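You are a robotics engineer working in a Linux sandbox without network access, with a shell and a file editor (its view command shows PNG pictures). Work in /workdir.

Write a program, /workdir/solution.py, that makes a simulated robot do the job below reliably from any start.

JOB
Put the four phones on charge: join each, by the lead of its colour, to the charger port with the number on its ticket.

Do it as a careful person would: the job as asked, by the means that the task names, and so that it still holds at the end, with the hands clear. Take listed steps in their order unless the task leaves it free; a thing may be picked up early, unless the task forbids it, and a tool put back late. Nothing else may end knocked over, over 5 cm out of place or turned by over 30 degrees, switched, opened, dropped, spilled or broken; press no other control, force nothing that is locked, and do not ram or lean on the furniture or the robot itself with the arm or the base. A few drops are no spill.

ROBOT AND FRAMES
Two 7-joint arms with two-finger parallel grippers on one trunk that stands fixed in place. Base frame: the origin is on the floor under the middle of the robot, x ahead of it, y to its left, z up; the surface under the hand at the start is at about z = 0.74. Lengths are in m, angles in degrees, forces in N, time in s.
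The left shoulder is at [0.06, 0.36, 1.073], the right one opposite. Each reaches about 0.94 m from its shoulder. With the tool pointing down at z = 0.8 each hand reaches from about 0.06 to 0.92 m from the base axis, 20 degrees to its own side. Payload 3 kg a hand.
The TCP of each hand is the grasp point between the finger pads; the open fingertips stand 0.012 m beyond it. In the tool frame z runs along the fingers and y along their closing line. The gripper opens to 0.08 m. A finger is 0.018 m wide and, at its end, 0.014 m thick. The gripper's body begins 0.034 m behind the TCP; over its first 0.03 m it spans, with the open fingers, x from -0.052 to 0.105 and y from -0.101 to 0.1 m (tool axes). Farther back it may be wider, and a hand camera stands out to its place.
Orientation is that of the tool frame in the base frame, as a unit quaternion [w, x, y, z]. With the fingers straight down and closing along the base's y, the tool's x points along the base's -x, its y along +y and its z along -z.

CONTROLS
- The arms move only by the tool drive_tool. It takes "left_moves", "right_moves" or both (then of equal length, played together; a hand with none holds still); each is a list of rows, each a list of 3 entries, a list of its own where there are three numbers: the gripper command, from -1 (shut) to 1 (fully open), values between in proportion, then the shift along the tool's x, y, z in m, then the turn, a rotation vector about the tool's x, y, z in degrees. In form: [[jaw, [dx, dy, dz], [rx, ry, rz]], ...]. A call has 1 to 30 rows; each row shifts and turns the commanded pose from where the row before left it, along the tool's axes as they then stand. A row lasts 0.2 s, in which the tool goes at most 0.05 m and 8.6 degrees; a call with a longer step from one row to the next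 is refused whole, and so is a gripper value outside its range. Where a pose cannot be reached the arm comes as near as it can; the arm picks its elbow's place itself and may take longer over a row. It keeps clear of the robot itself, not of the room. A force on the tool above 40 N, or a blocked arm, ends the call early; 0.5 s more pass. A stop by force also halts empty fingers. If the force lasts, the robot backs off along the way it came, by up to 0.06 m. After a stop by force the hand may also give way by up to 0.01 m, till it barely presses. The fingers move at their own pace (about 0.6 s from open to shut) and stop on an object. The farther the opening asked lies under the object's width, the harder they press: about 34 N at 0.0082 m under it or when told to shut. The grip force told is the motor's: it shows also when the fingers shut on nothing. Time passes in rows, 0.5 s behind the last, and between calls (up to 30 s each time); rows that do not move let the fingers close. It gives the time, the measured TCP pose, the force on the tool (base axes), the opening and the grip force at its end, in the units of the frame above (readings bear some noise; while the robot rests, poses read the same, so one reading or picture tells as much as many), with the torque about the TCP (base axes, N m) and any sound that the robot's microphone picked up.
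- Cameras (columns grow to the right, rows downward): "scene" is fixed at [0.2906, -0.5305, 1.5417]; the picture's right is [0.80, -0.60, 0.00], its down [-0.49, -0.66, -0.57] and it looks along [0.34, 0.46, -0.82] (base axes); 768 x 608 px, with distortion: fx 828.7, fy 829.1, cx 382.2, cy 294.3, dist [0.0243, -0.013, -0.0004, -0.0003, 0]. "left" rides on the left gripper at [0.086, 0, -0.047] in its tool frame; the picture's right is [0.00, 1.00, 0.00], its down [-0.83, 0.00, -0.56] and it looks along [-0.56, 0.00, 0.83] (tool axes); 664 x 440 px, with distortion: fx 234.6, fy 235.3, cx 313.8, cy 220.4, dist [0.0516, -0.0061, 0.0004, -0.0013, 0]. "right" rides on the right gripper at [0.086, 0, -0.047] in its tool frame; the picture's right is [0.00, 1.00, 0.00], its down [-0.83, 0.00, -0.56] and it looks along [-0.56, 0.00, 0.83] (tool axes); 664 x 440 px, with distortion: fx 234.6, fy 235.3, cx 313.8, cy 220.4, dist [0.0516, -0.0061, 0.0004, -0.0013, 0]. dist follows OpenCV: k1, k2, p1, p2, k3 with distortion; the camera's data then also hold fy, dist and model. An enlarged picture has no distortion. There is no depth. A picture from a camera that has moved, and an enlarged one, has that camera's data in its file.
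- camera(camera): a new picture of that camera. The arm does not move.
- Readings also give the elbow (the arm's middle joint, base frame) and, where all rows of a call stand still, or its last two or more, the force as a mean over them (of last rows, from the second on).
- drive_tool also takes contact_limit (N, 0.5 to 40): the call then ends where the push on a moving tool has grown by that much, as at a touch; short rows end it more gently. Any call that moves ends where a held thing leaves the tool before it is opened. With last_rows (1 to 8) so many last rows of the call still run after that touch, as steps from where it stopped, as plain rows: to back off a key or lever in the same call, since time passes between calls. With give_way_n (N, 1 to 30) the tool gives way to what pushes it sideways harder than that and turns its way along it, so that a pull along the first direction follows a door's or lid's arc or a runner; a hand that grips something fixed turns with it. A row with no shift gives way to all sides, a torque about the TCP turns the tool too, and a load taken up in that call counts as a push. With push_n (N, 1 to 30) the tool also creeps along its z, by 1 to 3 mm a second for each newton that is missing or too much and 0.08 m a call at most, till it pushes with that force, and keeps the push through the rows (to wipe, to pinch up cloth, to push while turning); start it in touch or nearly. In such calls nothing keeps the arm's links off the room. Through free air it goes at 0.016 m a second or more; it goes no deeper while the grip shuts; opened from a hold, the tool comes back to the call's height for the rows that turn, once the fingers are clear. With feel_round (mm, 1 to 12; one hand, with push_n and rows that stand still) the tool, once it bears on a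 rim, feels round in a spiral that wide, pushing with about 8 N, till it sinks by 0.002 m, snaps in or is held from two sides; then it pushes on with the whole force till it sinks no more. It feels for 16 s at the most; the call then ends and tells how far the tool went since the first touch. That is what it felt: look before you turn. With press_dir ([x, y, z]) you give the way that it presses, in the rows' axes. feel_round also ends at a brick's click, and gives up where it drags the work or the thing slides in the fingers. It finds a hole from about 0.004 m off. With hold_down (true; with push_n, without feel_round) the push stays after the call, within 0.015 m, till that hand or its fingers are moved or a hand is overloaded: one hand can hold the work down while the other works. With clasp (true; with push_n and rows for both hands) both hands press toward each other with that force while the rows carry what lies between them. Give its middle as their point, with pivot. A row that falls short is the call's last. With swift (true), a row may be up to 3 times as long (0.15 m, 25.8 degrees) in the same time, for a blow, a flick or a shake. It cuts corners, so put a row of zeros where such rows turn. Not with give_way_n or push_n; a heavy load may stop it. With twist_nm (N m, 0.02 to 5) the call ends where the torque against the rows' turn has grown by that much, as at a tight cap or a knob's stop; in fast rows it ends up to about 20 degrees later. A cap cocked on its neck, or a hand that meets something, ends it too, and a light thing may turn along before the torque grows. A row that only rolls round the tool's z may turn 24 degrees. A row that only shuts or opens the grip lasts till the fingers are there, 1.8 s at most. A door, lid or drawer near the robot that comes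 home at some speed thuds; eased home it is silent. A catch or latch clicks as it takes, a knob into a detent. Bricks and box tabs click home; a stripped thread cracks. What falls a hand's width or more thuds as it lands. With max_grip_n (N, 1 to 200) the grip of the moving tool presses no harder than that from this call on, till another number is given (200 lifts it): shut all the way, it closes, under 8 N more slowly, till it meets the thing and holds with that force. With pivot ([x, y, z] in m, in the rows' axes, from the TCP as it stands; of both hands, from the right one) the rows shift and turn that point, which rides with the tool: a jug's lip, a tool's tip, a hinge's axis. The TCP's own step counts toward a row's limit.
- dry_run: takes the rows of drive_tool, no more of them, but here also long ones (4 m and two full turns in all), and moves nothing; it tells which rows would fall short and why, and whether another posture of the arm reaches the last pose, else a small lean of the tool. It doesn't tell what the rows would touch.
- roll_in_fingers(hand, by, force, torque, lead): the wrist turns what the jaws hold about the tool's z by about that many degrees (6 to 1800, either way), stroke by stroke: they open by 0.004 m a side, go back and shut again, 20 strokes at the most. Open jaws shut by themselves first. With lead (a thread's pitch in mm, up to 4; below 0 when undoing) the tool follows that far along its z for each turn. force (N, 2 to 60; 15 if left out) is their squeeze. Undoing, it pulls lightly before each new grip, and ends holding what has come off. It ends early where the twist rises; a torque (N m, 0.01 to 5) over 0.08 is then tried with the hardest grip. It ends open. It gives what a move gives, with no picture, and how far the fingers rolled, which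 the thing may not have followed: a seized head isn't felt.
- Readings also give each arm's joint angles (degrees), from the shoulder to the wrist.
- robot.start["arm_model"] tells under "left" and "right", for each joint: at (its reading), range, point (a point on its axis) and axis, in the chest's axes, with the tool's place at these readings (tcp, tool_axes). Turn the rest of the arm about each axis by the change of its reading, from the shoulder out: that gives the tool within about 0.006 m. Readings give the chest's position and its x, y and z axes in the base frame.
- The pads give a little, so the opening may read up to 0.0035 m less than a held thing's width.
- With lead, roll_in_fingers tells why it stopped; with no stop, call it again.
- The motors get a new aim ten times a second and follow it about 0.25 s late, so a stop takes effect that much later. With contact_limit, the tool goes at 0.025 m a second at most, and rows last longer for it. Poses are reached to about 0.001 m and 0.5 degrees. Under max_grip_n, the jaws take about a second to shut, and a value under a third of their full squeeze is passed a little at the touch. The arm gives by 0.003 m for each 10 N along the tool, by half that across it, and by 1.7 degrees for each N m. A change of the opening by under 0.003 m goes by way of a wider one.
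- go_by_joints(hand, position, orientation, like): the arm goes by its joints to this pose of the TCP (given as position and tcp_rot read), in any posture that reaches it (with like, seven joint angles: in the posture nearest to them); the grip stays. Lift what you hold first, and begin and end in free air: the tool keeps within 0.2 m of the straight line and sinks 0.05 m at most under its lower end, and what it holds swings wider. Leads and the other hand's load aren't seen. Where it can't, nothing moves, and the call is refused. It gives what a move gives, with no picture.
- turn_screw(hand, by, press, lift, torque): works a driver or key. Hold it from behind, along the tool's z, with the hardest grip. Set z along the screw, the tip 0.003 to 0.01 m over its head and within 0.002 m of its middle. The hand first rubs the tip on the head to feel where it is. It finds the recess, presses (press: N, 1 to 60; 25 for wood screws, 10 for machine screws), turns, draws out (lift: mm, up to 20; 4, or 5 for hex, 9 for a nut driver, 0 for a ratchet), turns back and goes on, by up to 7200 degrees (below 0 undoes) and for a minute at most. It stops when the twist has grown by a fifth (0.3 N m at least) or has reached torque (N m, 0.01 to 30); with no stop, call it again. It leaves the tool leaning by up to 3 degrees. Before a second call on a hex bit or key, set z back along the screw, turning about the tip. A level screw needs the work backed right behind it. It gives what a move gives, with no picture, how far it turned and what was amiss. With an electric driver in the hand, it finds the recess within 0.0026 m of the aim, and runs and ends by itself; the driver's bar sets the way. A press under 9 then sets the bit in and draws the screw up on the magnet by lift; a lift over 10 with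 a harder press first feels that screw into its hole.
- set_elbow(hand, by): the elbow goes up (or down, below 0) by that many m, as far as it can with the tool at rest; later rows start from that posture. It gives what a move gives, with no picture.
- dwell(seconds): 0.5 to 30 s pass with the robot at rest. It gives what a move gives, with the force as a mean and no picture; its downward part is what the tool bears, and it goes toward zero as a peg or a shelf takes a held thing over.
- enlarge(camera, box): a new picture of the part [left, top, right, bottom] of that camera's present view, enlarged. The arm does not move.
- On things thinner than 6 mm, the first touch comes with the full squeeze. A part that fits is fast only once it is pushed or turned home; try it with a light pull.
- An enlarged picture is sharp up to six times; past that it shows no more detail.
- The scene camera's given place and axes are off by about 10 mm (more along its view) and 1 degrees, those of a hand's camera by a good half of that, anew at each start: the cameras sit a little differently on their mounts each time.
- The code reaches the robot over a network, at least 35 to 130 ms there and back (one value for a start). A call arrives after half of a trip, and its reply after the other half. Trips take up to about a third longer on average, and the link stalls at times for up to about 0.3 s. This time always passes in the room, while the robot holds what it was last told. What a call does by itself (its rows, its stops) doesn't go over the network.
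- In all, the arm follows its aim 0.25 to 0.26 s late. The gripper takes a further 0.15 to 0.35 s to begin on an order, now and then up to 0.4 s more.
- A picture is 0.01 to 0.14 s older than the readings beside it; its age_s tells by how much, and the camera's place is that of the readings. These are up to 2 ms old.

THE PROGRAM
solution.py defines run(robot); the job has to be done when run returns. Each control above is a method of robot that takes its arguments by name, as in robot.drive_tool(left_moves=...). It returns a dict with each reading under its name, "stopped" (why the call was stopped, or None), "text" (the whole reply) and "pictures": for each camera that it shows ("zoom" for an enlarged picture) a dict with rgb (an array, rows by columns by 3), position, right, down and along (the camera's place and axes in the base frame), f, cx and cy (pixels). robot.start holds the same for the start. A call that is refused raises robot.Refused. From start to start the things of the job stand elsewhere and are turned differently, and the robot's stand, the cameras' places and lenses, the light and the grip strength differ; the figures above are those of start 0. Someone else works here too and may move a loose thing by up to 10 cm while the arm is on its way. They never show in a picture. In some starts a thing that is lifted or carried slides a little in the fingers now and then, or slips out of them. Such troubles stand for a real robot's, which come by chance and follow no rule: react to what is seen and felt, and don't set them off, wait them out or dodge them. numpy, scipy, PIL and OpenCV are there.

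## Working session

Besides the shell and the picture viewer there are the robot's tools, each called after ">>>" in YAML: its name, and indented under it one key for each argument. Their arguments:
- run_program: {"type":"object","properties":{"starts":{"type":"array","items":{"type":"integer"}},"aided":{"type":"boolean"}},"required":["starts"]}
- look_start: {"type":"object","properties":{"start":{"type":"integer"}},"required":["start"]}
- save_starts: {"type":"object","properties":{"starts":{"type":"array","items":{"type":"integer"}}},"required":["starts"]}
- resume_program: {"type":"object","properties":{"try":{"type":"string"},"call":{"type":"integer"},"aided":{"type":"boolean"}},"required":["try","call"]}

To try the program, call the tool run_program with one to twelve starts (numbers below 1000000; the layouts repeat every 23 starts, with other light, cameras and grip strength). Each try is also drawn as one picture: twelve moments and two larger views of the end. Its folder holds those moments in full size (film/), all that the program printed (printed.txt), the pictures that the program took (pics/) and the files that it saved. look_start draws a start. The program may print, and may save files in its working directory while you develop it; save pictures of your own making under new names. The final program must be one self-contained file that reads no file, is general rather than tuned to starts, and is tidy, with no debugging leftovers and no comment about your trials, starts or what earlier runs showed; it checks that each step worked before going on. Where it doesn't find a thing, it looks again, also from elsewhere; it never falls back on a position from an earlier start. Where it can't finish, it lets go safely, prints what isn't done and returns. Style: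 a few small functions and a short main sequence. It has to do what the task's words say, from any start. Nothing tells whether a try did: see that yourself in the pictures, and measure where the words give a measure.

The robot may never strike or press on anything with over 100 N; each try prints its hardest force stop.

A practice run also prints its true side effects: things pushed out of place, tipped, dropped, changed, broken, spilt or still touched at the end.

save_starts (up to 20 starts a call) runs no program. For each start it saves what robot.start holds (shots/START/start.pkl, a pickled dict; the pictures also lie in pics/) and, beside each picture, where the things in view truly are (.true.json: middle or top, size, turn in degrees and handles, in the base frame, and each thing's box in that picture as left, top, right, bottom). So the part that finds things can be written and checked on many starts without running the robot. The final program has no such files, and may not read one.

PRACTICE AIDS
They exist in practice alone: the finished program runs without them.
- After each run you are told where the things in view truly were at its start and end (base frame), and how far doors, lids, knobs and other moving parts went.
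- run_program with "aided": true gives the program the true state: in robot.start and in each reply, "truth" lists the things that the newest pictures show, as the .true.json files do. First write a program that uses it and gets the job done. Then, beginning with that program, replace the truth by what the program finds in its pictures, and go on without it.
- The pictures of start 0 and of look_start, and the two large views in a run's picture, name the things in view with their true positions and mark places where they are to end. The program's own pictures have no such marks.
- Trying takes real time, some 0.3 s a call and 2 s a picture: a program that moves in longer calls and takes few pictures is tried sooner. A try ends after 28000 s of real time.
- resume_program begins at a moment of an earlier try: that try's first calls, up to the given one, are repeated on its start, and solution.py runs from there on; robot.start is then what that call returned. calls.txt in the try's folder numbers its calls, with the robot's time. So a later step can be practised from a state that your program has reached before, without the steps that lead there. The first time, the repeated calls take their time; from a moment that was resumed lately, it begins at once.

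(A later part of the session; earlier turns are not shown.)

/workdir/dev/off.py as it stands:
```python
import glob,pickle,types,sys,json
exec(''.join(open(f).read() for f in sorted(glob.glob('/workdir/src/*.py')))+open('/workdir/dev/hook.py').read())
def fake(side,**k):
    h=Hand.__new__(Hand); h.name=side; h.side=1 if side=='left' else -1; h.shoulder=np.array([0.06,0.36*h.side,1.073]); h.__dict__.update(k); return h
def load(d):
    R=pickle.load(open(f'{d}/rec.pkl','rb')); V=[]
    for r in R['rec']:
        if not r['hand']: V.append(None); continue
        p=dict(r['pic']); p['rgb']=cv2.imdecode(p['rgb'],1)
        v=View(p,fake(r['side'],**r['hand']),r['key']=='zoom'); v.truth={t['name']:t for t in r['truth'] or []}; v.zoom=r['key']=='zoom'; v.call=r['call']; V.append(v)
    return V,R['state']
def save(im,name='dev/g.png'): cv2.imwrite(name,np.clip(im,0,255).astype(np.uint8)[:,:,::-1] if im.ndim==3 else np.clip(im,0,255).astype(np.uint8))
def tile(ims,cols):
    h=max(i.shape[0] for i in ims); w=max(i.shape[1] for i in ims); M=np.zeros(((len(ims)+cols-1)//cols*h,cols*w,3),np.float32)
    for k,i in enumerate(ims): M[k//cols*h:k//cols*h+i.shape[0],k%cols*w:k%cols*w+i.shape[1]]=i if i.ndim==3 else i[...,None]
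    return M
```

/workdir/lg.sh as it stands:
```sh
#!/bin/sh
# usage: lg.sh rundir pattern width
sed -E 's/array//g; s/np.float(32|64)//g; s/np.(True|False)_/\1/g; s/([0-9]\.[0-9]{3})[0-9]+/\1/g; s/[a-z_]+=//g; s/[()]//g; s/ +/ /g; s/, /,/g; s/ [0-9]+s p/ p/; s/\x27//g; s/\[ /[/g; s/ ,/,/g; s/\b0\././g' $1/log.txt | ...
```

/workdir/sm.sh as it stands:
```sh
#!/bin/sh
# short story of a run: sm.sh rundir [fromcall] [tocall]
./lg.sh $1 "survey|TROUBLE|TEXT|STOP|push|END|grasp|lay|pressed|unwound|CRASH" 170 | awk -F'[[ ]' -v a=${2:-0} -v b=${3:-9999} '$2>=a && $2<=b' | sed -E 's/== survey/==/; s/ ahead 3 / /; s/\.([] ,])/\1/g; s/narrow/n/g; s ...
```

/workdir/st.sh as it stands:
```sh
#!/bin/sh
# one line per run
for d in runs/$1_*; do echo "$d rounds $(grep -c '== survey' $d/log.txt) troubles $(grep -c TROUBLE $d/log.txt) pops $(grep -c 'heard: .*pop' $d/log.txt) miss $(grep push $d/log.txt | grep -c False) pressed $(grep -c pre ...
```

>>> run_program:
  starts: [2,12,13,14,15,16,17,18,21,22,42,43]
  aided: true

```text
start 2: the program ran to its end; ended at 802 s after 470 calls; force stops 0; side effects: none; picture: runs/024_start2/film.png
truly, at the start (base frame, m): red charging lead middle [0.614, 0.051, 0.742]; wide red plug middle [0.7, 0.064, 0.744], turned -100.0 degrees; narrow red plug middle [0.69, 0.009, 0.744], turned -100.0 degrees; yellow charging lead middle [0.716, -0.379, 0.742]; wide yellow plug middle [0.803, -0.385, 0.744], turned -113.0 degrees; narrow yellow plug middle [0.781, -0.436, 0.744], turned -113.0 degrees; blue charging lead middle [0.644, 0.256, 0.742]; wide blue plug middle [0.719, 0.3, 0.744], turned -78.0 degrees; narrow blue plug middle [0.73, 0.245, 0.744], turned -78.0 degrees; green charging lead middle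 [0.614, -0.126, 0.742]; wide green plug middle [0.68, -0.07, 0.744], turned -68.0 degrees; narrow green plug middle [0.701, -0.122, 0.744], turned -68.0 degrees
truly, at the end (base frame, m): red charging lead middle [0.667, 0.12, 0.78]; wide red plug middle [0.747, -0.022, 0.786], turned -90.0 degrees; narrow red plug middle [0.747, 0.207, 0.786], turned 90.0 degrees; yellow charging lead middle [0.665, 0.054, 0.771]; wide yellow plug middle [0.747, -0.058, 0.786], turned -90.0 degrees; narrow yellow plug middle [0.747, 0.103, 0.786], turned 90.0 degrees; blue charging lead middle [0.668, -0.12, 0.771]; wide blue plug middle [0.747, 0.014, 0.786], turned 90.0 degrees; narrow blue plug middle [0.747, -0.183, 0.786], turned -90.0 degrees; green charging lead middle [0.666, -0.222, 0.77]; wide green plug middle [0.747, -0.094, 0.786], turned 90.0 degrees; narrow green plug middle [0.747, -0.287, 0.786], turned -90.0 degrees

start 12: the program ran to its end; ended at 789 s after 469 calls; force stops 0; side effects: none; picture: runs/024_start12/film.png
truly, at the start (base frame, m): red charging lead middle [0.555, 0.066, 0.74]; wide red plug middle [0.637, 0.036, 0.744], turned -128.0 degrees; narrow red plug middle [0.601, -0.008, 0.744], turned -128.0 degrees; yellow charging lead middle [0.735, -0.411, 0.742]; wide yellow plug middle [0.824, -0.405, 0.744], turned -103.0 degrees; narrow yellow plug middle [0.811, -0.46, 0.744], turned -103.0 degrees; blue charging lead middle [0.604, 0.186, 0.743]; wide blue plug middle [0.687, 0.221, 0.744], turned -90.0 degrees; narrow blue plug middle [0.684, 0.153, 0.744], turned -88.0 degrees; green charging lead middle [0.575, -0.139, 0.742]; wide green plug middle [0.636, -0.078, 0.744], turned -64.0 degrees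; narrow green plug middle [0.66, -0.128, 0.744], turned -64.0 degrees
truly, at the end (base frame, m): red charging lead middle [0.667, 0.12, 0.779]; wide red plug middle [0.747, -0.022, 0.786], turned -90.0 degrees; narrow red plug middle [0.747, 0.207, 0.786], turned 90.0 degrees; yellow charging lead middle [0.661, 0.051, 0.771]; wide yellow plug middle [0.747, -0.058, 0.786], turned -90.0 degrees; narrow yellow plug middle [0.747, 0.103, 0.786], turned 90.0 degrees; blue charging lead middle [0.668, -0.12, 0.769]; wide blue plug middle [0.747, 0.014, 0.786], turned 90.0 degrees; narrow blue plug middle [0.747, -0.183, 0.786], turned -90.0 degrees; green charging lead middle [0.666, -0.222, 0.771]; wide green plug middle [0.747, -0.094, 0.786], turned 90.0 degrees; narrow green plug middle [0.747, -0.287, 0.786], turned -90.0 degrees

start 13: the program ran to its end; ended at 824 s after 484 calls; force stops 0; side effects: none; picture: runs/024_start13/film.png
truly, at the start (base frame, m): red charging lead middle [0.611, 0.016, 0.744]; wide red plug middle [0.682, 0.102, 0.744], turned -53.0 degrees; narrow red plug middle [0.715, 0.057, 0.744], turned -53.0 degrees; yellow charging lead middle [0.548, -0.288, 0.739]; wide yellow plug middle [0.63, -0.264, 0.744], turned -92.0 degrees; narrow yellow plug middle [0.628, -0.32, 0.744], turned -92.0 degrees; blue charging lead middle [0.609, 0.171, 0.742]; wide blue plug middle [0.688, 0.207, 0.744], turned -84.0 degrees; narrow blue plug middle [0.693, 0.152, 0.744], turned -84.0 degrees; green charging lead middle [0.602, -0.055, 0.742]; wide green plug middle [0.682, -0.023, 0.744], turned -87.0 degrees; narrow green plug middle [0.685, -0.079, 0.744], turned -87.0 degrees
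truly, at the end (base frame, m): red charging lead middle [0.65, 0.109, 0.771]; wide red plug middle [0.747, -0.023, 0.786], turned -90.0 degrees; narrow red plug middle [0.747, 0.207, 0.786], turned 90.0 degrees; yellow charging lead middle [0.666, 0.053, 0.771]; wide yellow plug middle [0.747, -0.058, 0.786], turned -90.0 degrees; narrow yellow plug middle [0.747, 0.103, 0.786], turned 90.0 degrees; blue charging lead middle [0.671, -0.124, 0.768]; wide blue plug middle [0.747, 0.014, 0.786], turned 90.0 degrees; narrow blue plug middle [0.747, -0.183, 0.786], turned -90.0 degrees; green charging lead middle [0.666, -0.223, 0.771]; wide green plug middle [0.747, -0.094, 0.786], turned 90.0 degrees; narrow green plug middle [0.747, -0.287, 0.786], turned -90.0 degrees

start 14: the program ran to its end; ended at 866 s after 515 calls; force stops 0; side effects: none; picture: runs/024_start14/film.png
truly, at the start (base frame, m): red charging lead middle [0.632, 0.048, 0.742]; wide red plug middle [0.71, 0.086, 0.744], turned -83.0 degrees; narrow red plug middle [0.717, 0.031, 0.744], turned -83.0 degrees; yellow charging lead middle [0.75, -0.461, 0.742]; wide yellow plug middle [0.846, -0.433, 0.744], turned -106.0 degrees; narrow yellow plug middle [0.83, -0.487, 0.744], turned -106.0 degrees; blue charging lead middle [0.609, 0.287, 0.742]; wide blue plug middle [0.692, 0.311, 0.744], turned -93.0 degrees; narrow blue plug middle [0.689, 0.255, 0.744], turned -93.0 degrees; green charging lead middle [0.61, -0.11, 0.742]; wide green plug middle [0.682, -0.062, 0.744], turned -76.0 degrees; narrow green plug middle [0.696, -0.116, 0.744], turned -75.0 degrees
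truly, at the end (base frame, m): red charging lead middle [0.667, 0.071, 0.778]; wide red plug middle [0.747, -0.072, 0.786], turned -90.0 degrees; narrow red plug middle [0.747, 0.157, 0.786], turned 90.0 degrees; yellow charging lead middle [0.662, 0.008, 0.767]; wide yellow plug middle [0.747, -0.108, 0.786], turned -90.0 degrees; narrow yellow plug middle [0.747, 0.053, 0.786], turned 90.0 degrees; blue charging lead middle [0.667, -0.169, 0.768]; wide blue plug middle [0.747, -0.036, 0.786], turned 90.0 degrees; narrow blue plug middle [0.747, -0.233, 0.786], turned -90.0 degrees; green charging lead middle [0.666, -0.271, 0.773]; wide green plug middle [0.747, -0.144, 0.786], turned 90.0 degrees; narrow green plug middle [0.747, -0.337, 0.786], turned -90.0 degrees

start 15: the program ran to its end; ended at 782 s after 453 calls; force stops 0; side effects: none; picture: runs/024_start15/film.png
truly, at the start (base frame, m): red charging lead middle [0.597, 0.03, 0.742]; wide red plug middle [0.684, 0.033, 0.744], turned -107.0 degrees; narrow red plug middle [0.667, -0.02, 0.744], turned -107.0 degrees; yellow charging lead middle [0.664, -0.456, 0.742]; wide yellow plug middle [0.743, -0.419, 0.744], turned -84.0 degrees; narrow yellow plug middle [0.749, -0.475, 0.744], turned -84.0 degrees; blue charging lead middle [0.626, 0.237, 0.742]; wide blue plug middle [0.712, 0.223, 0.744], turned -118.0 degrees; narrow blue plug middle [0.685, 0.174, 0.744], turned -118.0 degrees; green charging lead middle [0.62, -0.249, 0.742]; wide green plug middle [0.701, -0.217, 0.744], turned -87.0 degrees; narrow green plug middle [0.703, -0.273, 0.744], turned -87.0 degrees
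truly, at the end (base frame, m): red charging lead middle [0.667, 0.07, 0.778]; wide red plug middle [0.747, -0.073, 0.786], turned -90.0 degrees; narrow red plug middle [0.747, 0.157, 0.786], turned 90.0 degrees; yellow charging lead middle [0.665, 0.004, 0.77]; wide yellow plug middle [0.747, -0.108, 0.786], turned -90.0 degrees; narrow yellow plug middle [0.747, 0.052, 0.786], turned 90.0 degrees; blue charging lead middle [0.668, -0.169, 0.769]; wide blue plug middle [0.747, -0.037, 0.786], turned 90.0 degrees; narrow blue plug middle [0.747, -0.233, 0.786], turned -90.0 degrees; green charging lead middle [0.666, -0.273, 0.77]; wide green plug middle [0.747, -0.144, 0.786], turned 90.0 degrees; narrow green plug middle [0.747, -0.337, 0.786], turned -90.0 degrees; case middle [0.7, 0.905, 0.761], turned -90.0 degrees

start 16: the program ran to its end; ended at 1115 s after 673 calls; force stops 0; side effects: none; picture: runs/024_start16/film.png
truly, at the start (base frame, m): red charging lead middle [0.579, 0.01, 0.743]; wide red plug middle [0.643, 0.065, 0.744], turned -69.0 degrees; narrow red plug middle [0.665, 0.017, 0.745], turned -67.0 degrees; yellow charging lead middle [0.628, -0.324, 0.742]; wide yellow plug middle [0.711, -0.349, 0.744], turned -126.0 degrees; narrow yellow plug middle [0.678, -0.395, 0.744], turned -126.0 degrees; blue charging lead middle [0.62, 0.235, 0.742]; wide blue plug middle [0.7, 0.269, 0.744], turned -86.0 degrees; narrow blue plug middle [0.704, 0.213, 0.744], turned -86.0 degrees; green charging lead middle [0.63, -0.078, 0.743]; wide green plug middle [0.715, -0.097, 0.744], turned -120.0 degrees; narrow green plug middle [0.685, -0.145, 0.744], turned -121.0 degrees
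truly, at the end (base frame, m): red charging lead middle [0.66, 0.097, 0.765]; wide red plug middle [0.747, -0.023, 0.786], turned 90.0 degrees; narrow red plug middle [0.747, 0.206, 0.786], turned 90.0 degrees; yellow charging lead middle [0.666, 0.056, 0.769]; wide yellow plug middle [0.747, -0.058, 0.786], turned -90.0 degrees; narrow yellow plug middle [0.747, 0.102, 0.786], turned 90.0 degrees; blue charging lead middle [0.669, -0.122, 0.767]; wide blue plug middle [0.747, 0.014, 0.786], turned 90.0 degrees; narrow blue plug middle [0.747, -0.183, 0.785], turned -90.0 degrees; green charging lead middle [0.662, -0.221, 0.772]; wide green plug middle [0.747, -0.094, 0.786], turned 90.0 degrees; narrow green plug middle [0.747, -0.287, 0.786], turned -90.0 degrees

start 17: the program ran to its end; ended at 770 s after 461 calls; force stops 0; side effects: none; picture: runs/024_start17/film.png
truly, at the start (base frame, m): red charging lead middle [0.613, 0.03, 0.742]; wide red plug middle [0.683, 0.08, 0.744], turned -73.0 degrees; narrow red plug middle [0.699, 0.027, 0.744], turned -74.0 degrees; yellow charging lead middle [0.595, -0.428, 0.742]; wide yellow plug middle [0.681, -0.42, 0.744], turned -104.0 degrees; narrow yellow plug middle [0.668, -0.474, 0.744], turned -104.0 degrees; blue charging lead middle [0.642, 0.22, 0.742]; wide blue plug middle [0.729, 0.211, 0.744], turned -114.0 degrees; narrow blue plug middle [0.705, 0.16, 0.744], turned -114.0 degrees; green charging lead middle [0.591, -0.13, 0.743]; wide green plug middle [0.677, -0.116, 0.744], turned -99.0 degrees; narrow green plug middle [0.667, -0.172, 0.744], turned -99.0 degrees
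truly, at the end (base frame, m): red charging lead middle [0.665, 0.071, 0.776]; wide red plug middle [0.747, -0.072, 0.786], turned -90.0 degrees; narrow red plug middle [0.747, 0.157, 0.786], turned 90.0 degrees; yellow charging lead middle [0.665, 0.004, 0.77]; wide yellow plug middle [0.747, -0.108, 0.786], turned -90.0 degrees; narrow yellow plug middle [0.747, 0.053, 0.786], turned 90.0 degrees; blue charging lead middle [0.67, -0.172, 0.768]; wide blue plug middle [0.747, -0.036, 0.786], turned 90.0 degrees; narrow blue plug middle [0.747, -0.233, 0.786], turned -90.0 degrees; green charging lead middle [0.666, -0.273, 0.77]; wide green plug middle [0.747, -0.144, 0.786], turned 90.0 degrees; narrow green plug middle [0.747, -0.337, 0.786], turned -90.0 degrees

start 18: the program ran to its end; ended at 924 s after 540 calls; force stops 0; side effects: none; picture: runs/024_start18/film.png
truly, at the start (base frame, m): red charging lead middle [0.624, 0.093, 0.742]; wide red plug middle [0.693, 0.146, 0.744], turned -72.0 degrees; narrow red plug middle [0.71, 0.092, 0.744], turned -72.0 degrees; yellow charging lead middle [0.547, -0.319, 0.739]; wide yellow plug middle [0.623, -0.277, 0.744], turned -81.0 degrees; narrow yellow plug middle [0.632, -0.333, 0.744], turned -81.0 degrees; blue charging lead middle [0.71, 0.312, 0.742]; wide blue plug middle [0.788, 0.351, 0.744], turned -82.0 degrees; narrow blue plug middle [0.795, 0.296, 0.744], turned -82.0 degrees; green charging lead middle [0.58, -0.107, 0.742]; wide green plug middle [0.661, -0.077, 0.744], turned -88.0 degrees; narrow green plug middle [0.662, -0.133, 0.744], turned -88.0 degrees
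truly, at the end (base frame, m): red charging lead middle [0.668, 0.122, 0.775]; narrow red plug middle [0.747, 0.206, 0.786], turned 90.0 degrees; yellow charging lead middle [0.665, 0.05, 0.769]; narrow yellow plug middle [0.747, 0.102, 0.786], turned 90.0 degrees; blue charging lead middle [0.661, -0.081, 0.759]; narrow blue plug middle [0.747, -0.183, 0.786], turned -90.0 degrees; green charging lead middle [0.666, -0.223, 0.77]; wide green plug middle [0.747, -0.094, 0.786], turned 90.0 degrees; narrow green plug middle [0.747, -0.288, 0.786], turned -90.0 degrees

start 21: the program ran to its end; ended at 809 s after 482 calls; force stops 0; side effects: none; picture: runs/024_start21/film.png
truly, at the start (base frame, m): red charging lead middle [0.645, 0.149, 0.742]; wide red plug middle [0.727, 0.175, 0.744], turned -91.0 degrees; narrow red plug middle [0.726, 0.12, 0.744], turned -91.0 degrees; yellow charging lead middle [0.55, -0.367, 0.74]; wide yellow plug middle [0.612, -0.307, 0.745], turned -66.0 degrees; narrow yellow plug middle [0.636, -0.359, 0.744], turned -65.0 degrees; blue charging lead middle [0.617, 0.285, 0.743]; wide blue plug middle [0.704, 0.291, 0.744], turned -104.0 degrees; narrow blue plug middle [0.689, 0.237, 0.745], turned -105.0 degrees; green charging lead middle [0.643, -0.24, 0.742]; wide green plug middle [0.715, -0.192, 0.744], turned -75.0 degrees; narrow green plug middle [0.729, -0.246, 0.744], turned -75.0 degrees
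truly, at the end (base frame, m): red charging lead middle [0.668, 0.121, 0.777]; wide red plug middle [0.747, -0.023, 0.786], turned -90.0 degrees; narrow red plug middle [0.747, 0.207, 0.786], turned 90.0 degrees; yellow charging lead middle [0.666, 0.053, 0.77]; wide yellow plug middle [0.747, -0.058, 0.786], turned -91.0 degrees; narrow yellow plug middle [0.747, 0.102, 0.786], turned 90.0 degrees; blue charging lead middle [0.669, -0.121, 0.77]; wide blue plug middle [0.747, 0.013, 0.786], turned 90.0 degrees; narrow blue plug middle [0.747, -0.183, 0.786], turned -90.0 degrees; green charging lead middle [0.666, -0.223, 0.77]; wide green plug middle [0.747, -0.094, 0.786], turned 90.0 degrees; narrow green plug middle [0.747, -0.287, 0.786], turned -90.0 degrees

start 22: the program ran to its end; ended at 761 s after 460 calls; force stops 0; side effects: none; picture: runs/024_start22/film.png
truly, at the start (base frame, m): red charging lead middle [0.624, 0.048, 0.743]; wide red plug middle [0.682, 0.116, 0.744], turned -59.0 degrees; narrow red plug middle [0.709, 0.068, 0.744], turned -60.0 degrees; yellow charging lead middle [0.582, -0.241, 0.742]; wide yellow plug middle [0.668, -0.253, 0.744], turned -116.0 degrees; narrow yellow plug middle [0.643, -0.303, 0.744], turned -116.0 degrees; blue charging lead middle [0.582, 0.273, 0.742]; wide blue plug middle [0.628, 0.346, 0.744], turned -51.0 degrees; narrow blue plug middle [0.663, 0.303, 0.744], turned -51.0 degrees; green charging lead middle [0.63, -0.036, 0.742]; wide green plug middle [0.716, -0.02, 0.745], turned -96.0 degrees; narrow green plug middle [0.708, -0.075, 0.744], turned -98.0 degrees
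truly, at the end (base frame, m): red charging lead middle [0.666, 0.221, 0.777]; wide red plug middle [0.747, 0.078, 0.786], turned -90.0 degrees; narrow red plug middle [0.747, 0.307, 0.786], turned 90.0 degrees; yellow charging lead middle [0.665, 0.153, 0.77]; wide yellow plug middle [0.747, 0.042, 0.786], turned -90.0 degrees; narrow yellow plug middle [0.747, 0.203, 0.786], turned 90.0 degrees; blue charging lead middle [0.669, -0.02, 0.769]; wide blue plug middle [0.747, 0.114, 0.786], turned 90.0 degrees; narrow blue plug middle [0.747, -0.083, 0.786], turned -90.0 degrees; green charging lead middle [0.665, -0.122, 0.771]; wide green plug middle [0.747, 0.006, 0.786], turned 90.0 degrees; narrow green plug middle [0.747, -0.187, 0.786], turned -90.0 degrees

start 42: the program ran to its end; ended at 847 s after 487 calls; force stops 0; side effects: none; picture: runs/024_start42/film.png
truly, at the start (base frame, m): red charging lead middle [0.587, -0.072, 0.742]; wide red plug middle [0.657, -0.021, 0.744], turned -73.0 degrees; narrow red plug middle [0.673, -0.075, 0.744], turned -73.0 degrees; yellow charging lead middle [0.625, -0.382, 0.742]; wide yellow plug middle [0.718, -0.392, 0.744], turned -122.0 degrees; narrow yellow plug middle [0.689, -0.439, 0.744], turned -122.0 degrees; blue charging lead middle [0.558, 0.153, 0.741]; wide blue plug middle [0.606, 0.226, 0.744], turned -52.0 degrees; narrow blue plug middle [0.64, 0.181, 0.744], turned -52.0 degrees; green charging lead middle [0.615, -0.23, 0.742]; wide green plug middle [0.698, -0.254, 0.744], turned -124.0 degrees; narrow green plug middle [0.667, -0.3, 0.744], turned -124.0 degrees
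truly, at the end (base frame, m): red charging lead middle [0.667, 0.021, 0.778]; wide red plug middle [0.747, -0.122, 0.786], turned -90.0 degrees; narrow red plug middle [0.747, 0.107, 0.786], turned 90.0 degrees; yellow charging lead middle [0.664, -0.043, 0.769]; wide yellow plug middle [0.747, -0.158, 0.786], turned -90.0 degrees; narrow yellow plug middle [0.747, 0.003, 0.786], turned 90.0 degrees; blue charging lead middle [0.668, -0.22, 0.768]; wide blue plug middle [0.747, -0.086, 0.786], turned 90.0 degrees; narrow blue plug middle [0.747, -0.283, 0.786], turned -90.0 degrees; green charging lead middle [0.666, -0.322, 0.771]; wide green plug middle [0.747, -0.194, 0.786], turned 90.0 degrees; narrow green plug middle [0.747, -0.387, 0.785], turned -90.0 degrees; case middle [0.7, 0.855, 0.761], turned -90.0 degrees

start 43: the program ran to its end; ended at 866 s after 504 calls; force stops 0; side effects: none; picture: runs/024_start43/film.png
truly, at the start (base frame, m): red charging lead middle [0.646, 0.03, 0.745]; wide red plug middle [0.725, 0.11, 0.744], turned -58.0 degrees; narrow red plug middle [0.749, 0.063, 0.744], turned -57.0 degrees; yellow charging lead middle [0.691, -0.377, 0.742]; wide yellow plug middle [0.777, -0.391, 0.744], turned -118.0 degrees; narrow yellow plug middle [0.751, -0.44, 0.744], turned -118.0 degrees; blue charging lead middle [0.537, 0.207, 0.737]; wide blue plug middle [0.591, 0.275, 0.744], turned -57.0 degrees; narrow blue plug middle [0.621, 0.228, 0.744], turned -57.0 degrees; green charging lead middle [0.634, -0.023, 0.742]; wide green plug middle [0.711, 0.017, 0.744], turned -82.0 degrees; narrow green plug middle [0.719, -0.039, 0.744], turned -82.0 degrees
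truly, at the end (base frame, m): red charging lead middle [0.651, 0.11, 0.77]; wide red plug middle [0.747, -0.023, 0.786], turned -90.0 degrees; narrow red plug middle [0.747, 0.207, 0.786], turned 90.0 degrees; yellow charging lead middle [0.666, 0.053, 0.771]; wide yellow plug middle [0.747, -0.058, 0.786], turned -90.0 degrees; narrow yellow plug middle [0.747, 0.102, 0.786], turned 90.0 degrees; blue charging lead middle [0.671, -0.123, 0.768]; wide blue plug middle [0.747, 0.013, 0.786], turned 90.0 degrees; narrow blue plug middle [0.747, -0.183, 0.786], turned -90.0 degrees; green charging lead middle [0.666, -0.223, 0.769]; wide green plug middle [0.747, -0.094, 0.786], turned 90.0 degrees; narrow green plug middle [0.747, -0.287, 0.786], turned -90.0 degrees
```

```bash
cd /workdir; ./st.sh 024 | cut -c1-200; for s in 16 18; do echo "--- $s"; ./sm.sh runs/024_start$s; done;  grep "seated?" runs/024_start18/log.txt | cut -c1-170
```

```text
runs/024_start12 rounds 13 troubles 0 pops 0 miss 0 pressed 0 stops 0 [469 789s p74] END 8 set()
runs/024_start13 rounds 13 troubles 1 pops 0 miss 1 pressed 0 stops 0 [484 824s p75] END 8 set()
runs/024_start14 rounds 14 troubles 0 pops 0 miss 0 pressed 0 stops 0 [515 866s p79] END 8 set()
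runs/024_start15 rounds 13 troubles 0 pops 0 miss 0 pressed 0 stops 0 [453 782s p74] END 8 set()
runs/024_start16 rounds 21 troubles 4 pops 1 miss 0 pressed 0 stops 1 [673 1115s p105] END 8 set()
runs/024_start17 rounds 13 troubles 0 pops 0 miss 0 pressed 0 stops 0 [461 770s p74] END 8 set()
runs/024_start18 rounds 15 troubles 1 pops 0 miss 0 pressed 0 stops 1 [540 924s p81] END 8 set()
runs/024_start2 rounds 13 troubles 0 pops 0 miss 0 pressed 0 stops 0 [470 802s p74] END 8 set()
runs/024_start21 rounds 13 troubles 0 pops 0 miss 0 pressed 0 stops 0 [482 809s p74] END 8 set()
runs/024_start22 rounds 12 troubles 0 pops 0 miss 0 pressed 0 stops 0 [460 761s p71] END 8 set()
runs/024_start42 rounds 13 troubles 0 pops 0 miss 0 pressed 0 stops 0 [487 847s p75] END 8 set()
runs/024_start43 rounds 14 troubles 0 pops 0 miss 0 pressed 0 stops 0 [504 866s p78] END 8 set()
--- 16

[70 p21] == blue 0 [w,[-59,310],4,.15,n,[-54,254],4,.18] | l 0 [4 10] | lay aside [-97 477]
[98 p24] == red 0 [w,[-117,104],22,.16,n,[-94,57],27,.15] | l 0 [21 10] | lay aside [-97 288]
[125 p27] == yellow 0 [w,[-48,-309],-38,.21,n,[-80,-354],-34,.28] | r 5 [-36 10 4] | lay aside [-97 -477]
[152 p30] == green 0 [w,[-43,135],-70,.19,n,[-82,81],-93,.22] | r 23 [-62 10 7] | lay aside [-97 -258]
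[179 p33] == green 0 [w,[-100,-333],-33,.2,n,[-62,-193],18,.22] | r 0 [-32 10] | lay aside [-97 -258]
[206 p36] == yellow 0 [w,[-94,-423],-20,.22,n,[-59,-487],-39,.2] | r 0 [-20 10] | Ln [-88 149] | IN
[239 p40] == yellow 0 [n,[-90,152],34,.19] | l 0 [33 10] | lay [-116 89]
[270 p46] == yellow 1 [n,[-114,90],4,.18] | l 0 [4 10] | IN
[297 p50] == blue 0 [w,[-96,404],-21,.17,n,[-71,534],18,.17] | l 0 [-23 10] | Ln [-88 -139] | IN
[330 p54] == blue 0 [n,[-86,-135],-32,.19] | r 0 [-33 10] | IN
[357 p58] == red 0 [w,[-99,326],75,.14,n,[-86,234],4,.23] | l 0 [75 10] | STOPPED stopped in row 7 left hand: the held thing left the tool; the commanded pose is now the measured one | TROUBLE the lef
[378 p61] == red 1 [w,[-100,330],75,.16,n,[-88,237],6,.24] | l 0 [76 10] | Ln [-78 229] | IN
[411 p65] == red 0 [n,[-67,206],81,.18] | l 8 [68 3 -4] | lay [-116 229]
[436 p68] == red 1 [n,[13,222],38,.25] | l 52 [-24] ahead 80 False | TROUBLE came down on something
[453 p71] == red 2 [n,[-8,225],50,.18] | l 48 [-12] ahead 56 False | lay [-116 248]
[475 p74] == red 3 [n,[21,190],50,.28] | TEXT [heard: pop,thud] | r 0 [- 10] | TROUBLE shut on something other than expected
[509 p80] == red 4 [w,[-87,128],-24,.15,n,[-101,439],56,.17] | l 55 [62] ahead 100 False | TROUBLE shut on something other than expected
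[529 p83] == red 5 [w,[-87,128],-26,.14,n,[-100,440],54,.22] | l 0 [-26 10] | Ln [-106 238] | IN
[561 p87] == red 0 [n,[-92,232],46,.17] | l 5 [44 10 -4] | IN
[588 p91] == green 0 [w,[-96,-315],16,.21,n,[-58,-242],34,.21] | r 0 [16 10] | Ln [-88 -248] | IN
[622 p95] == green 0 [n,[-88,-255],-38,.22] | r 0 [-36 10] | IN | END 8 set

--- 18

[70 p21] == blue 0 [w,[28,391],9,.15,n,[37,336],9,.18] | l 8 [7 3 -4] | lay aside [-97 477]
[97 p24] == red 0 [w,[-67,186],18,.13,n,[-48,133],16,.15] | l 0 [18 10] | lay aside [-97 288]
[125 p27] == yellow 0 [w,[-136,-237],9,.18,n,[-126,-292],10,.21] | r 0 [10 10] | lay aside [-97 -477]
[154 p30] == green 0 [w,[-99,-37],0,.13,n,[-96,-92],3,.2] | r 0 [2 10] | lay aside [-97 -268]
[181 p33] == green 0 [w,[-98,-339],-27,.18,n,[-71,-202],20,.2] | r 0 [-25 10] | lay aside [-97 -268]
[212 p36] == yellow 0 [w,[-95,-423],-18,.16,n,[-64,-485],-34,.16] | r 0 [-16 10] | Ln [-88 179] | IN
[245 p40] == yellow 0 [n,[-76,187],38,.18] | l 2 [39 17] | IN
[273 p44] == blue 0 [w,[-94,413],-28,.14,n,[-25,591],40,.14] | l 0 [-28 10] | Ln [-88 -139] | lay [-116 -10]
[304 p48] == blue 0 [w,[-110,-13],2,.13,n,[-77,-143],-32,.17] | l 0 [ 10] | Ln [-106 -159] | IN
[335 p52] == blue 0 [n,[-71,-134],-84,.19] | r 27 [-72 3 7] ahead 0 | IN
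[364 p56] == red 0 [w,[-88,341],-46,.14,n,[-48,273],-44,.15] | l 0 [-46 10] | Ln [-78 229] | IN
[399 p60] == red 0 [n,[-70,242],45,.15] | l 5 [44 10 -4] | STOPPED stopped in row 1 left hand: the held thing left the tool; the commanded pose is now the measured one | TROUBLE the left arm did not g
[422 p63] == red 1 [n,[-60,238],51,.16] | l 5 [51 10 -4] | IN
[456 p67] == green 0 [w,[-94,-326],14,.2,n,[-65,-253],26,.21] | r 0 [15 10] | Ln [-88 -248] | IN
[489 p71] == green 0 [n,[-88,-257],-33,.19] | r 0 [-33 10] | IN | END 8 set

[515 895s p74] seated? ('green', 'narrow') 0.8002 -0.3996 0.03047 0.1688 ('TRUE', array([-1.3351, -0.2809, 0.1604]), np.float64(0.0), 90, [0.782, 0.79])
[518 897s p75] seated? ('blue', 'narrow') 0.3998 0.4002 0.03047 0.1882 ('TRUE', array([-1.0945, -0.0901, 0.079 ]), np.float64(0.0), 89, [0.782, 0.791])
[521 900s p76] seated? ('green', 'wide') 0.4 0.0002127 0.03047 0.1055 ('TRUE', array([-0.2441, 0.3373, 0.1563]), np.float64(-180.0), 90, [0.782, 0.79])
[524 903s p77] seated? ('yellow', 'wide') 0.3998 0.4002 0.03047 0.1001 ('TRUE', array([-0.2408, -0.1097, 0.0445]), np.float64(0.0), 90, [0.781, 0.79])
[527 905s p78] seated? ('red', 'wide') 0.4 0.0002127 0.03047 0.08608 ('TRUE', array([-0.2647, -0.7237, 0.0094]), np.float64(0.0), 89, [0.782, 0.791])
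[532 915s p79] seated? ('blue', 'wide') 0.0002127 -0.4 0.03047 0.08843 ('TRUE', array([ 0.0923, -0.223 , -0.5293]), np.float64(0.0), 90, [0.782, 0.79])
[535 917s p80] seated? ('yellow', 'narrow') 0.4002 -0.3998 0.03047 0.2286 ('TRUE', array([-1.3117, -0.278 , -0.5547]), np.float64(-180.0), 90, [0.782, 0.79])
[538 920s p81] seated? ('red', 'narrow') 0.4002 -0.3998 0.03047 0.1662 ('TRUE', array([-1.1283, -0.2525, -0.6512]), np.float64(-180.0), 90, [0.781, 0.79])
```

```bash
cd /workdir && awk -F'[[ ]' '$2>=430 && $2<=530' runs/024_start16/log.txt | grep -v "seated?" | sed -E 's/np.float64//g; s/array//g' | cut -c1-210; awk '$1>=452 && $1<=490' runs/024_start16/trace.txt | cut -c1-200
```

```text
[436 761s p68] == survey red 1 [('narrow', ([ 13., 222.]), 38, 0.25)]
[440 766s p69] close Plug(colour='red', kind='narrow', place=([0.7707, 0.1897, 0.7448]), yaw=(39.0), misfit=np.float32(0.42703784), on_edge=False) [0.43, 0.41] ('TRUE', ([-9.7 , 9.3 , 53.1883]), (-174.0), 95, [
[440 766s p69] grasp left 52 [-24. 0. 0.] ahead 80 False
[444 775s p69] down [ 0.4841 -0.1817 2.7883] [0.7 0.5 1.3] True
[444 775s p69] TROUBLE the fingers came down on something
[453 786s p71] == survey red 2 [('narrow', ([ -8., 225.]), 50, 0.18)]
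[457 792s p72] close Plug(colour='red', kind='narrow', place=([0.7507, 0.1832, 0.7448]), yaw=(49.5), misfit=np.float32(0.113506295), on_edge=False) [0.11, 0.29] ('TRUE', ([-1.7 , -0.2 , 1.1883]), (179.5), 83, [
[457 792s p72] grasp left 48 [-12. 0. 0.] ahead 56 False
[461 800s p72] down [-0.5672 0.6133 0.4883] [0.6 0.7 1.1] False
[462 801s p72] gripped 0.0023 [0. 0.5 0. ]
[463 803s p72] lay [-116. 248.]
[475 819s p74] == survey red 3 [('narrow', ([ 21., 190.]), 50, 0.28)]
[476 822s p74] TEXT ['heard: pop, thud']
[476 822s p74] grasp right 0 [-0. 10. 0.] ahead 3 True
[482 831s p74] down [0.2997 0.1865 0.0442] [-0.4 -0.9 -0.7] False
[483 832s p74] gripped 0.0003 [0.6 0.1 1.2]
[485 834s p74] TROUBLE the fingers shut on something other than expected
[509 867s p80] == survey red 4 [('wide', ([-87., 128.]), -24, 0.15), ('narrow', ([-101., 439.]), 56, 0.17)]
[513 872s p81] grasp left 55 [62. 0. 0.] ahead 100 False
[517 880s p81] down [-0.3487 -0.1522 0.2883] [-0.6 0.7 -0.3] False
[518 881s p81] gripped 0.0119 [0. 0.5 0.2]
[520 883s p81] TROUBLE the fingers shut on something other than expected
[529 894s p83] == survey red 5 [('wide', ([-87., 128.]), -26, 0.14), ('narrow', ([-100., 440.]), 54, 0.22)]
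455 left n4 jaw -0.57 d [-107.3   65.9   96.4] lim None -> [0.7853, 0.1927, 0.8554] F [-0.9, -0.5, 1.8] w 0.0172 J [12 58  0 58  2 73 12] 
458 left n4 jaw -0.57 d [ 74.2 -43.8  16.2] lim None -> [0.7079, 0.1534, 0.8474] F [0.1, 0.3, 1.1] w 0.0172 J [16 39  2 96 -1 45  6] 
459 left n4 jaw -0.57 d [ 1.6  1.7 64.3] lim None -> [0.7076, 0.1539, 0.7819] F [0.5, 0.2, 0.2] w 0.0172 J [16 46  2 95 -2 40  7] 
460 left n1 jaw -0.57 d [ 1.   1.2 17.8] lim None -> [0.7074, 0.1559, 0.7639] F [-0.5, -0.1, 0.0] w 0.0172 J [16 48  1 94 -2 38  7] 
461 left n8 jaw -0.57 d [ 0.5 -0.7 10.8] lim 5 -> [0.7062, 0.1559, 0.7536] F [0.6, 0.7, 1.1] w 0.0172 J [16 49  2 94 -2 36  6] 
462 left n1 jaw -1.00 d [0 0 0] lim None -> [0.7061, 0.156, 0.7536] F [0.0, 0.5, 0.0] w 0.0023 J [16 49  2 94 -2 36  6] 
463 left n7 jaw -1.00 d [ -0.3  -0.1 -92.2] lim None -> [0.7067, 0.1537, 0.8454] F [-0.6, 0.1, -0.4] w 0.0023 J [16 39  2 96 -2 45  7] 
464 left n6 jaw -1.00 d [109.8  15.9  -0.3] lim None -> [0.6105, 0.2092, 0.8457] F [-0.1, 0.3, 0.0] w 0.0023 J [  8  24   7 123  -5  33 -21] 
465 left n6 jaw -1.00 d [ 12.3 -11.7  82.9] lim None -> [0.5938, 0.2081, 0.7644] F [0.1, 0.1, -0.5] w 0.0023 J [ 10  33   5 124  -7  23 -18] 
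466 left n5 jaw -1.00 d [ 0.  -0.1  9.6] lim 5 -> [0.5931, 0.2084, 0.7538] F [0.1, 0.1, 0.5] w 0.0023 J [ 10  35   5 124  -8  22 -18] 
467 left n1 jaw -0.77 d [0 0 0] lim None -> [0.5931, 0.2085, 0.7535] F [-0.3, -0.6, 0.9] w 0.0084 J [ 10  35   5 124  -8  22 -18] 
468 left n8 jaw -0.77 d [ -0.2  -0.  -92.3] lim None -> [0.5932, 0.2086, 0.8445] F [0.3, 0.0, -0.3] w 0.0085 J [  8  22   8 126  -5  32 -20] 
469 left n3 jaw -0.77 d [ -0.3  -0.  -86.3] lim None -> [0.5938, 0.2078, 0.9311] F [-0.5, 0.5, -0.6] w 0.0085 J [  7  12   9 125  -2  43 -21] 
477 right n8 jaw -0.38 d [-155.4  232.8  121.5] lim None -> [0.7427, -0.0229, 0.8445] F [-0.6, -0.8, 0.4] w 0.0255 J [27 49 -1 80 -6 42 31] 
478 right n2 jaw -0.38 d [ 4.7  0.5 19.6] lim None -> [0.7404, -0.0221, 0.8248] F [0.6, -0.1, -0.6] w 0.0255 J [28 51 -1 80 -6 40 32] 
479 right n1 jaw -0.38 d [ 2.4 -0.2 19.3] lim None -> [0.7413, -0.0223, 0.8072] F [0.2, -0.2, 1.1] w 0.0255 J [28 53 -1 79 -6 39 31] 
480 right n1 jaw -0.38 d [ 0.1 -0.1  1.4] lim None -> [0.7411, -0.0227, 0.8045] F [-0.5, 1.3, 0.1] w 0.0255 J [28 54 -1 79 -6 38 31] 
481 right n1 jaw -0.38 d [-0.4  0.2 -0.6] lim None -> [0.7413, -0.0226, 0.8047] F [-0.2, -0.5, 1.0] w 0.0255 J [28 54 -1 79 -6 38 32] 
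482 right n7 jaw -0.38 d [ 1.6  0.2 10.2] lim 5 -> [0.7418, -0.0222, 0.7944] F [-0.4, -0.9, -0.7] w 0.0255 J [28 55 -1 78 -6 38 32] 
483 right n1 jaw -1.00 d [0 0 0] lim None -> [0.7419, -0.0222, 0.7943] F [0.6, 0.1, 1.2] w 0.0003 J [28 55 -1 78 -6 39 32] 
484 right n1 jaw -1.00 d [-0.3 -0.  -2. ] lim None -> [0.7418, -0.0223, 0.7961] F [0.4, 0.9, 0.2] w 0.0003 J [28 55 -1 78 -6 38 32] 
485 right n1 jaw -0.38 d [0 0 0] lim None -> [0.7417, -0.0223, 0.7961] F [0.1, 0.5, 0.1] w 0.0251 J [28 54 -1 79 -6 38 31] 
486 right n2 jaw -0.38 d [ -8.4   0.1 -47.6] lim None -> [0.7439, -0.0229, 0.8453] F [-0.2, -0.2, -0.3] w 0.0251 J [28 50 -1 80 -6 42 31] 
487 right n3 jaw -0.38 d [-14.8   0.3 -82.8] lim None -> [0.7439, -0.0219, 0.9279] F [0.1, -0.3, -1.3] w 0.0251 J [27 42  0 79 -5 50 30] 
489 right n11 jaw -0.38 d [-195.5  352.7   86.4] lim None -> [0.7889, -0.1853, 0.8602] F [-0.2, -0.3, -0.3] w 0.0251 J [ 9 60  6 55 -3 76 14] 
```

```bash
cd /workdir && python dev/top.py 2 0.8 024_16:58,65,68,71,74,80 && echo ok
```

```text
ok
```

View /workdir/dev/g.png

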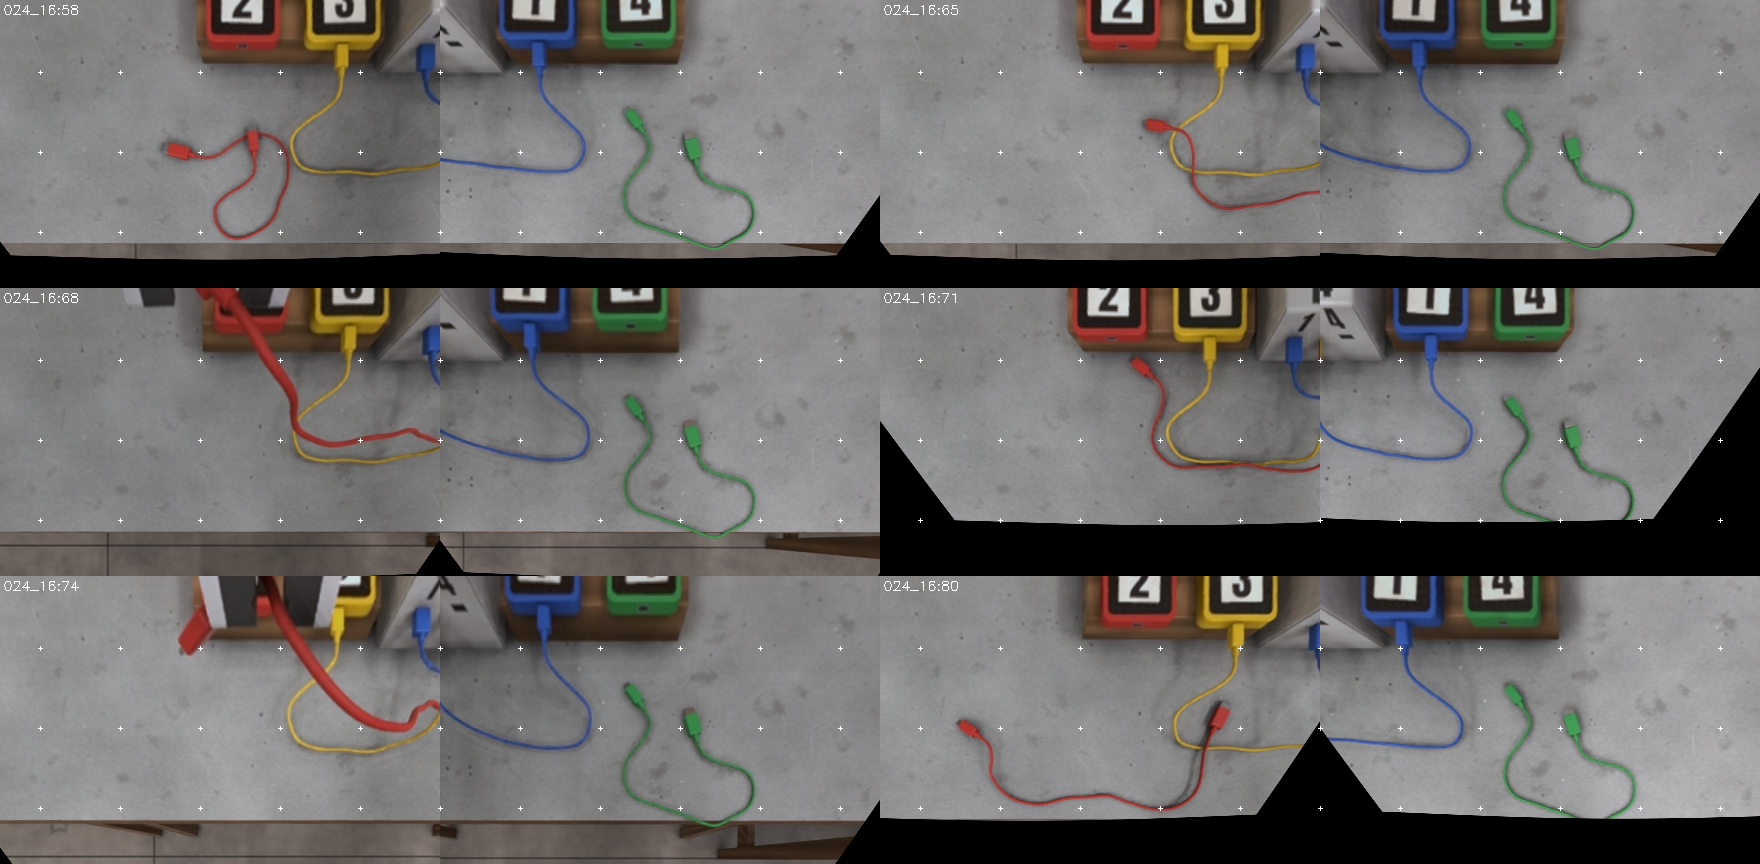

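```bash
cd /workdir && f() { awk -F'[[ ]' -v a=$2 -v b=$3 '$2>=a && $2<=b' runs/024_start$1/log.txt | grep -E "hold|gripped|push|TROUBLE|STOP" | sed -E 's/np.float64//g; s/array//g' | cut -c1-190; echo; }; f 16 239 270; f 16 411 436; f 18 273 304; ./sm.sh runs/024_start13; ./sm.sh runs/024_start14; ./sm.sh runs/024_start43
```

```text
[248 458s p41] gripped 0.0115 [0.2 0.9 1. ]
[252 464s p42] hold [ -1.7623 12.025 -11.6537] from [-3.1519 11.4011 10. ] 5.349 ('TRUE', ([-1.0403, -0.2635, 15.219 ]), 77, 181.0)
[255 466s p43] hold [ -1.6939 12.2185 -12.0043] from [-3.1519 11.4011 10. ] 5.573 ('TRUE', ([-0.9836, 0.14 , 14.398 ]), 77, 181.0)
[258 469s p44] hold [ -1.7515 12.0179 -11.7179] from [-3.1519 11.4011 10. ] 5.387 ('TRUE', ([-1.6743, -0.4813, 15.1309]), 77, 181.0)

[423 741s p66] gripped 0.0133 [0.2 0.4 0.5]

[283 503s p45] gripped 0.0152 [-0.5 0.1 0.7]
[292 534s p46] hold [-2.3384 12.6198 -6.5208] from [-3.1519 11.4011 10. ] 2.983 ('TRUE', ([-1.7032, 0.0517, 13.0291]), 78, 180.0)


[70 p21] == blue 0 [w,[-72,248],8,.17,n,[-65,192],4,.19] | l 0 [6 10] | lay aside [-97 477]
[99 p24] == red 0 [w,[-78,142],34,.16,n,[-44,98],34,.18] | l 0 [36 10] | lay aside [-97 288]
[126 p27] == yellow 0 [w,[-129,-224],-3,.38,n,[-131,-280],-4,.4] | r 0 [-3 10] | lay aside [-97 -477]
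[154 p30] == green 0 [w,[-77,16],3,.17,n,[-73,-40],0,.17] | r 0 [3 10] | lay aside [-97 -269]
[182 p33] == yellow 0 [w,[-93,-421],-10,.27,n,[-56,-503],-42,.22] | r 0 [-12 10] | Ln [-88 179] | IN
[217 p37] == yellow 0 [n,[-87,184],42,.25] | TROUBLE the n yellow plug is not where it was
[229 p40] == yellow 1 [n,[-87,184],44,.21] | l 0 [42 10] | IN
[260 p44] == blue 0 [w,[-93,407],-21,.18,n,[-71,536],21,.18] | l 0 [-21 10] | Ln [-88 -139] | IN
[298 p48] == blue 0 [n,[-89,-143],-39,.21] | r 0 [-38 10] | IN
[327 p52] == red 0 [w,[-93,342],-6,.19,n,[-64,257],-33,.2] | l 0 [-6 10] | Ln [-78 229] | IN
[363 p56] == red 0 [n,[-69,230],24,.19] | l 5 [22 10 -4] | MISS | IN
[403 p61] == green 0 [w,[-96,-335],-24,.21,n,[-72,-204],16,.23] | r 0 [-24 10] | Ln [-88 -249] | IN
[434 p65] == green 0 [n,[-86,-257],-38,.23] | r 0 [-36 10] | IN | END 8 set


[70 p21] == blue 0 [w,[-67,401],-3,.14,n,[-69,345],-2,.16] | l 0 [-3 10] | lay aside [-97 477]
[97 p24] == red 0 [w,[-49,177],8,.15,n,[-41,122],9,.17] | l 0 [7 10] | lay aside [-97 288]
[123 p27] == yellow 0 [w,[86,-342],-18,.29,n,[72,-396],-15,.23] | r 31 [7 10 7] ahead 6 | lay aside [-97 -477]
[152 p30] == green 0 [w,[-77,29],15,.14,n,[-62,-26],16,.16] | r 0 [15 10] | lay aside [-97 -288]
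[180 p33] == yellow 0 [w,[-93,-422],-20,.17,n,[-76,-510],-56,.17] | r 0 [-20 10] | Ln [-88 179] | IN
[211 p37] == yellow 0 [n,[-81,164],58,.19] | l 5 [58 10 -4] | IN
[239 p41] == blue 0 [w,[-95,404],-28,.14,n,[-70,532],14,.15] | l 0 [-28 10] | Ln [-88 -139] | IN
[271 p45] == blue 0 [n,[-89,-139],-38,.15] | r 0 [-39 10] | IN
[302 p49] == red 0 [w,[-94,343],-20,.16,n,[-61,267],-33,.18] | l 0 [-18 10] | Ln [-106 239] | lay [-69 388]
[333 p53] == red 0 [w,[-69,389],2,.15,n,[-98,276],-26,.19] | l 0 [- 10] | Ln [-78 239] | IN
[366 p57] == red 0 [n,[-71,246],44,.18] | l 5 [44 10 -4] | IN
[397 p61] == green 0 [w,[-87,-346],-20,.17,n,[-69,-220],20,.17] | r 0 [-18 10] | Ln [-88 -248] | lay [-116 -388]
[428 p65] == green 0 [w,[-112,-388],8,.16,n,[-56,-292],33,.17] | r 0 [7 10] | Ln [-106 -268] | IN
[463 p69] == green 0 [n,[-99,-279],-48,.17] | r 0 [-48 10] | IN | END 8 set


[70 p21] == blue 0 [w,[-168,315],33,.16,n,[-137,268],33,.16] | l 0 [33 10] | lay aside [-117 477]
[98 p24] == red 0 [w,[-34,150],32,.14,n,[-9,103],30,.16] | l 12 [8 10] | lay aside [-117 288]
[127 p27] == yellow 0 [w,[19,-351],-28,.21,n,[-7,-401],-30,.22] | r 16 [-27 10 7] | lay aside [-117 -477]
[154 p30] == green 0 [w,[-48,57],8,.17,n,[-39,2],10,.18] | r 0 [9 10] | lay aside [-117 -268]
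[182 p33] == green 0 [w,[-118,-325],-12,.21,n,[-93,-199],22,.2] | r 0 [-10 10] | lay aside [-117 -268]
[209 p36] == yellow 0 [w,[-117,-421],-15,.22,n,[-80,-490],-32,.18] | r 0 [-15 10] | Ln [-88 179] | IN
[243 p40] == yellow 0 [n,[-88,183],42,.19] | l 0 [42 10] | IN
[270 p44] == blue 0 [w,[-115,421],-8,.13,n,[-92,529],20,.14] | l 0 [-9 10] | Ln [-88 -139] | IN
[302 p48] == blue 0 [n,[-88,-136],-34,.17] | r 0 [-36 10] | IN
[329 p52] == red 0 [w,[-114,345],-6,.15,n,[-86,255],-33,.17] | l 0 [-5 10] | Ln [-88 239] | IN
[363 p56] == red 0 [n,[-83,242],28,.17] | l 5 [28 24] | IN
[393 p60] == green 0 [w,[-117,-326],10,.19,n,[-86,-250],26,.19] | r 9 [10 24] ahead 9 | Ln [-88 -248] | lay [-88 -368]
[424 p64] == green 0 [w,[-86,-369],6,.17,n,[-89,-287],18,.19] | r 0 [7 10] | Ln [-108 -268] | IN
[457 p68] == green 0 [n,[-104,-276],-40,.19] | r 0 [-44 10] | IN | END 8 set
```

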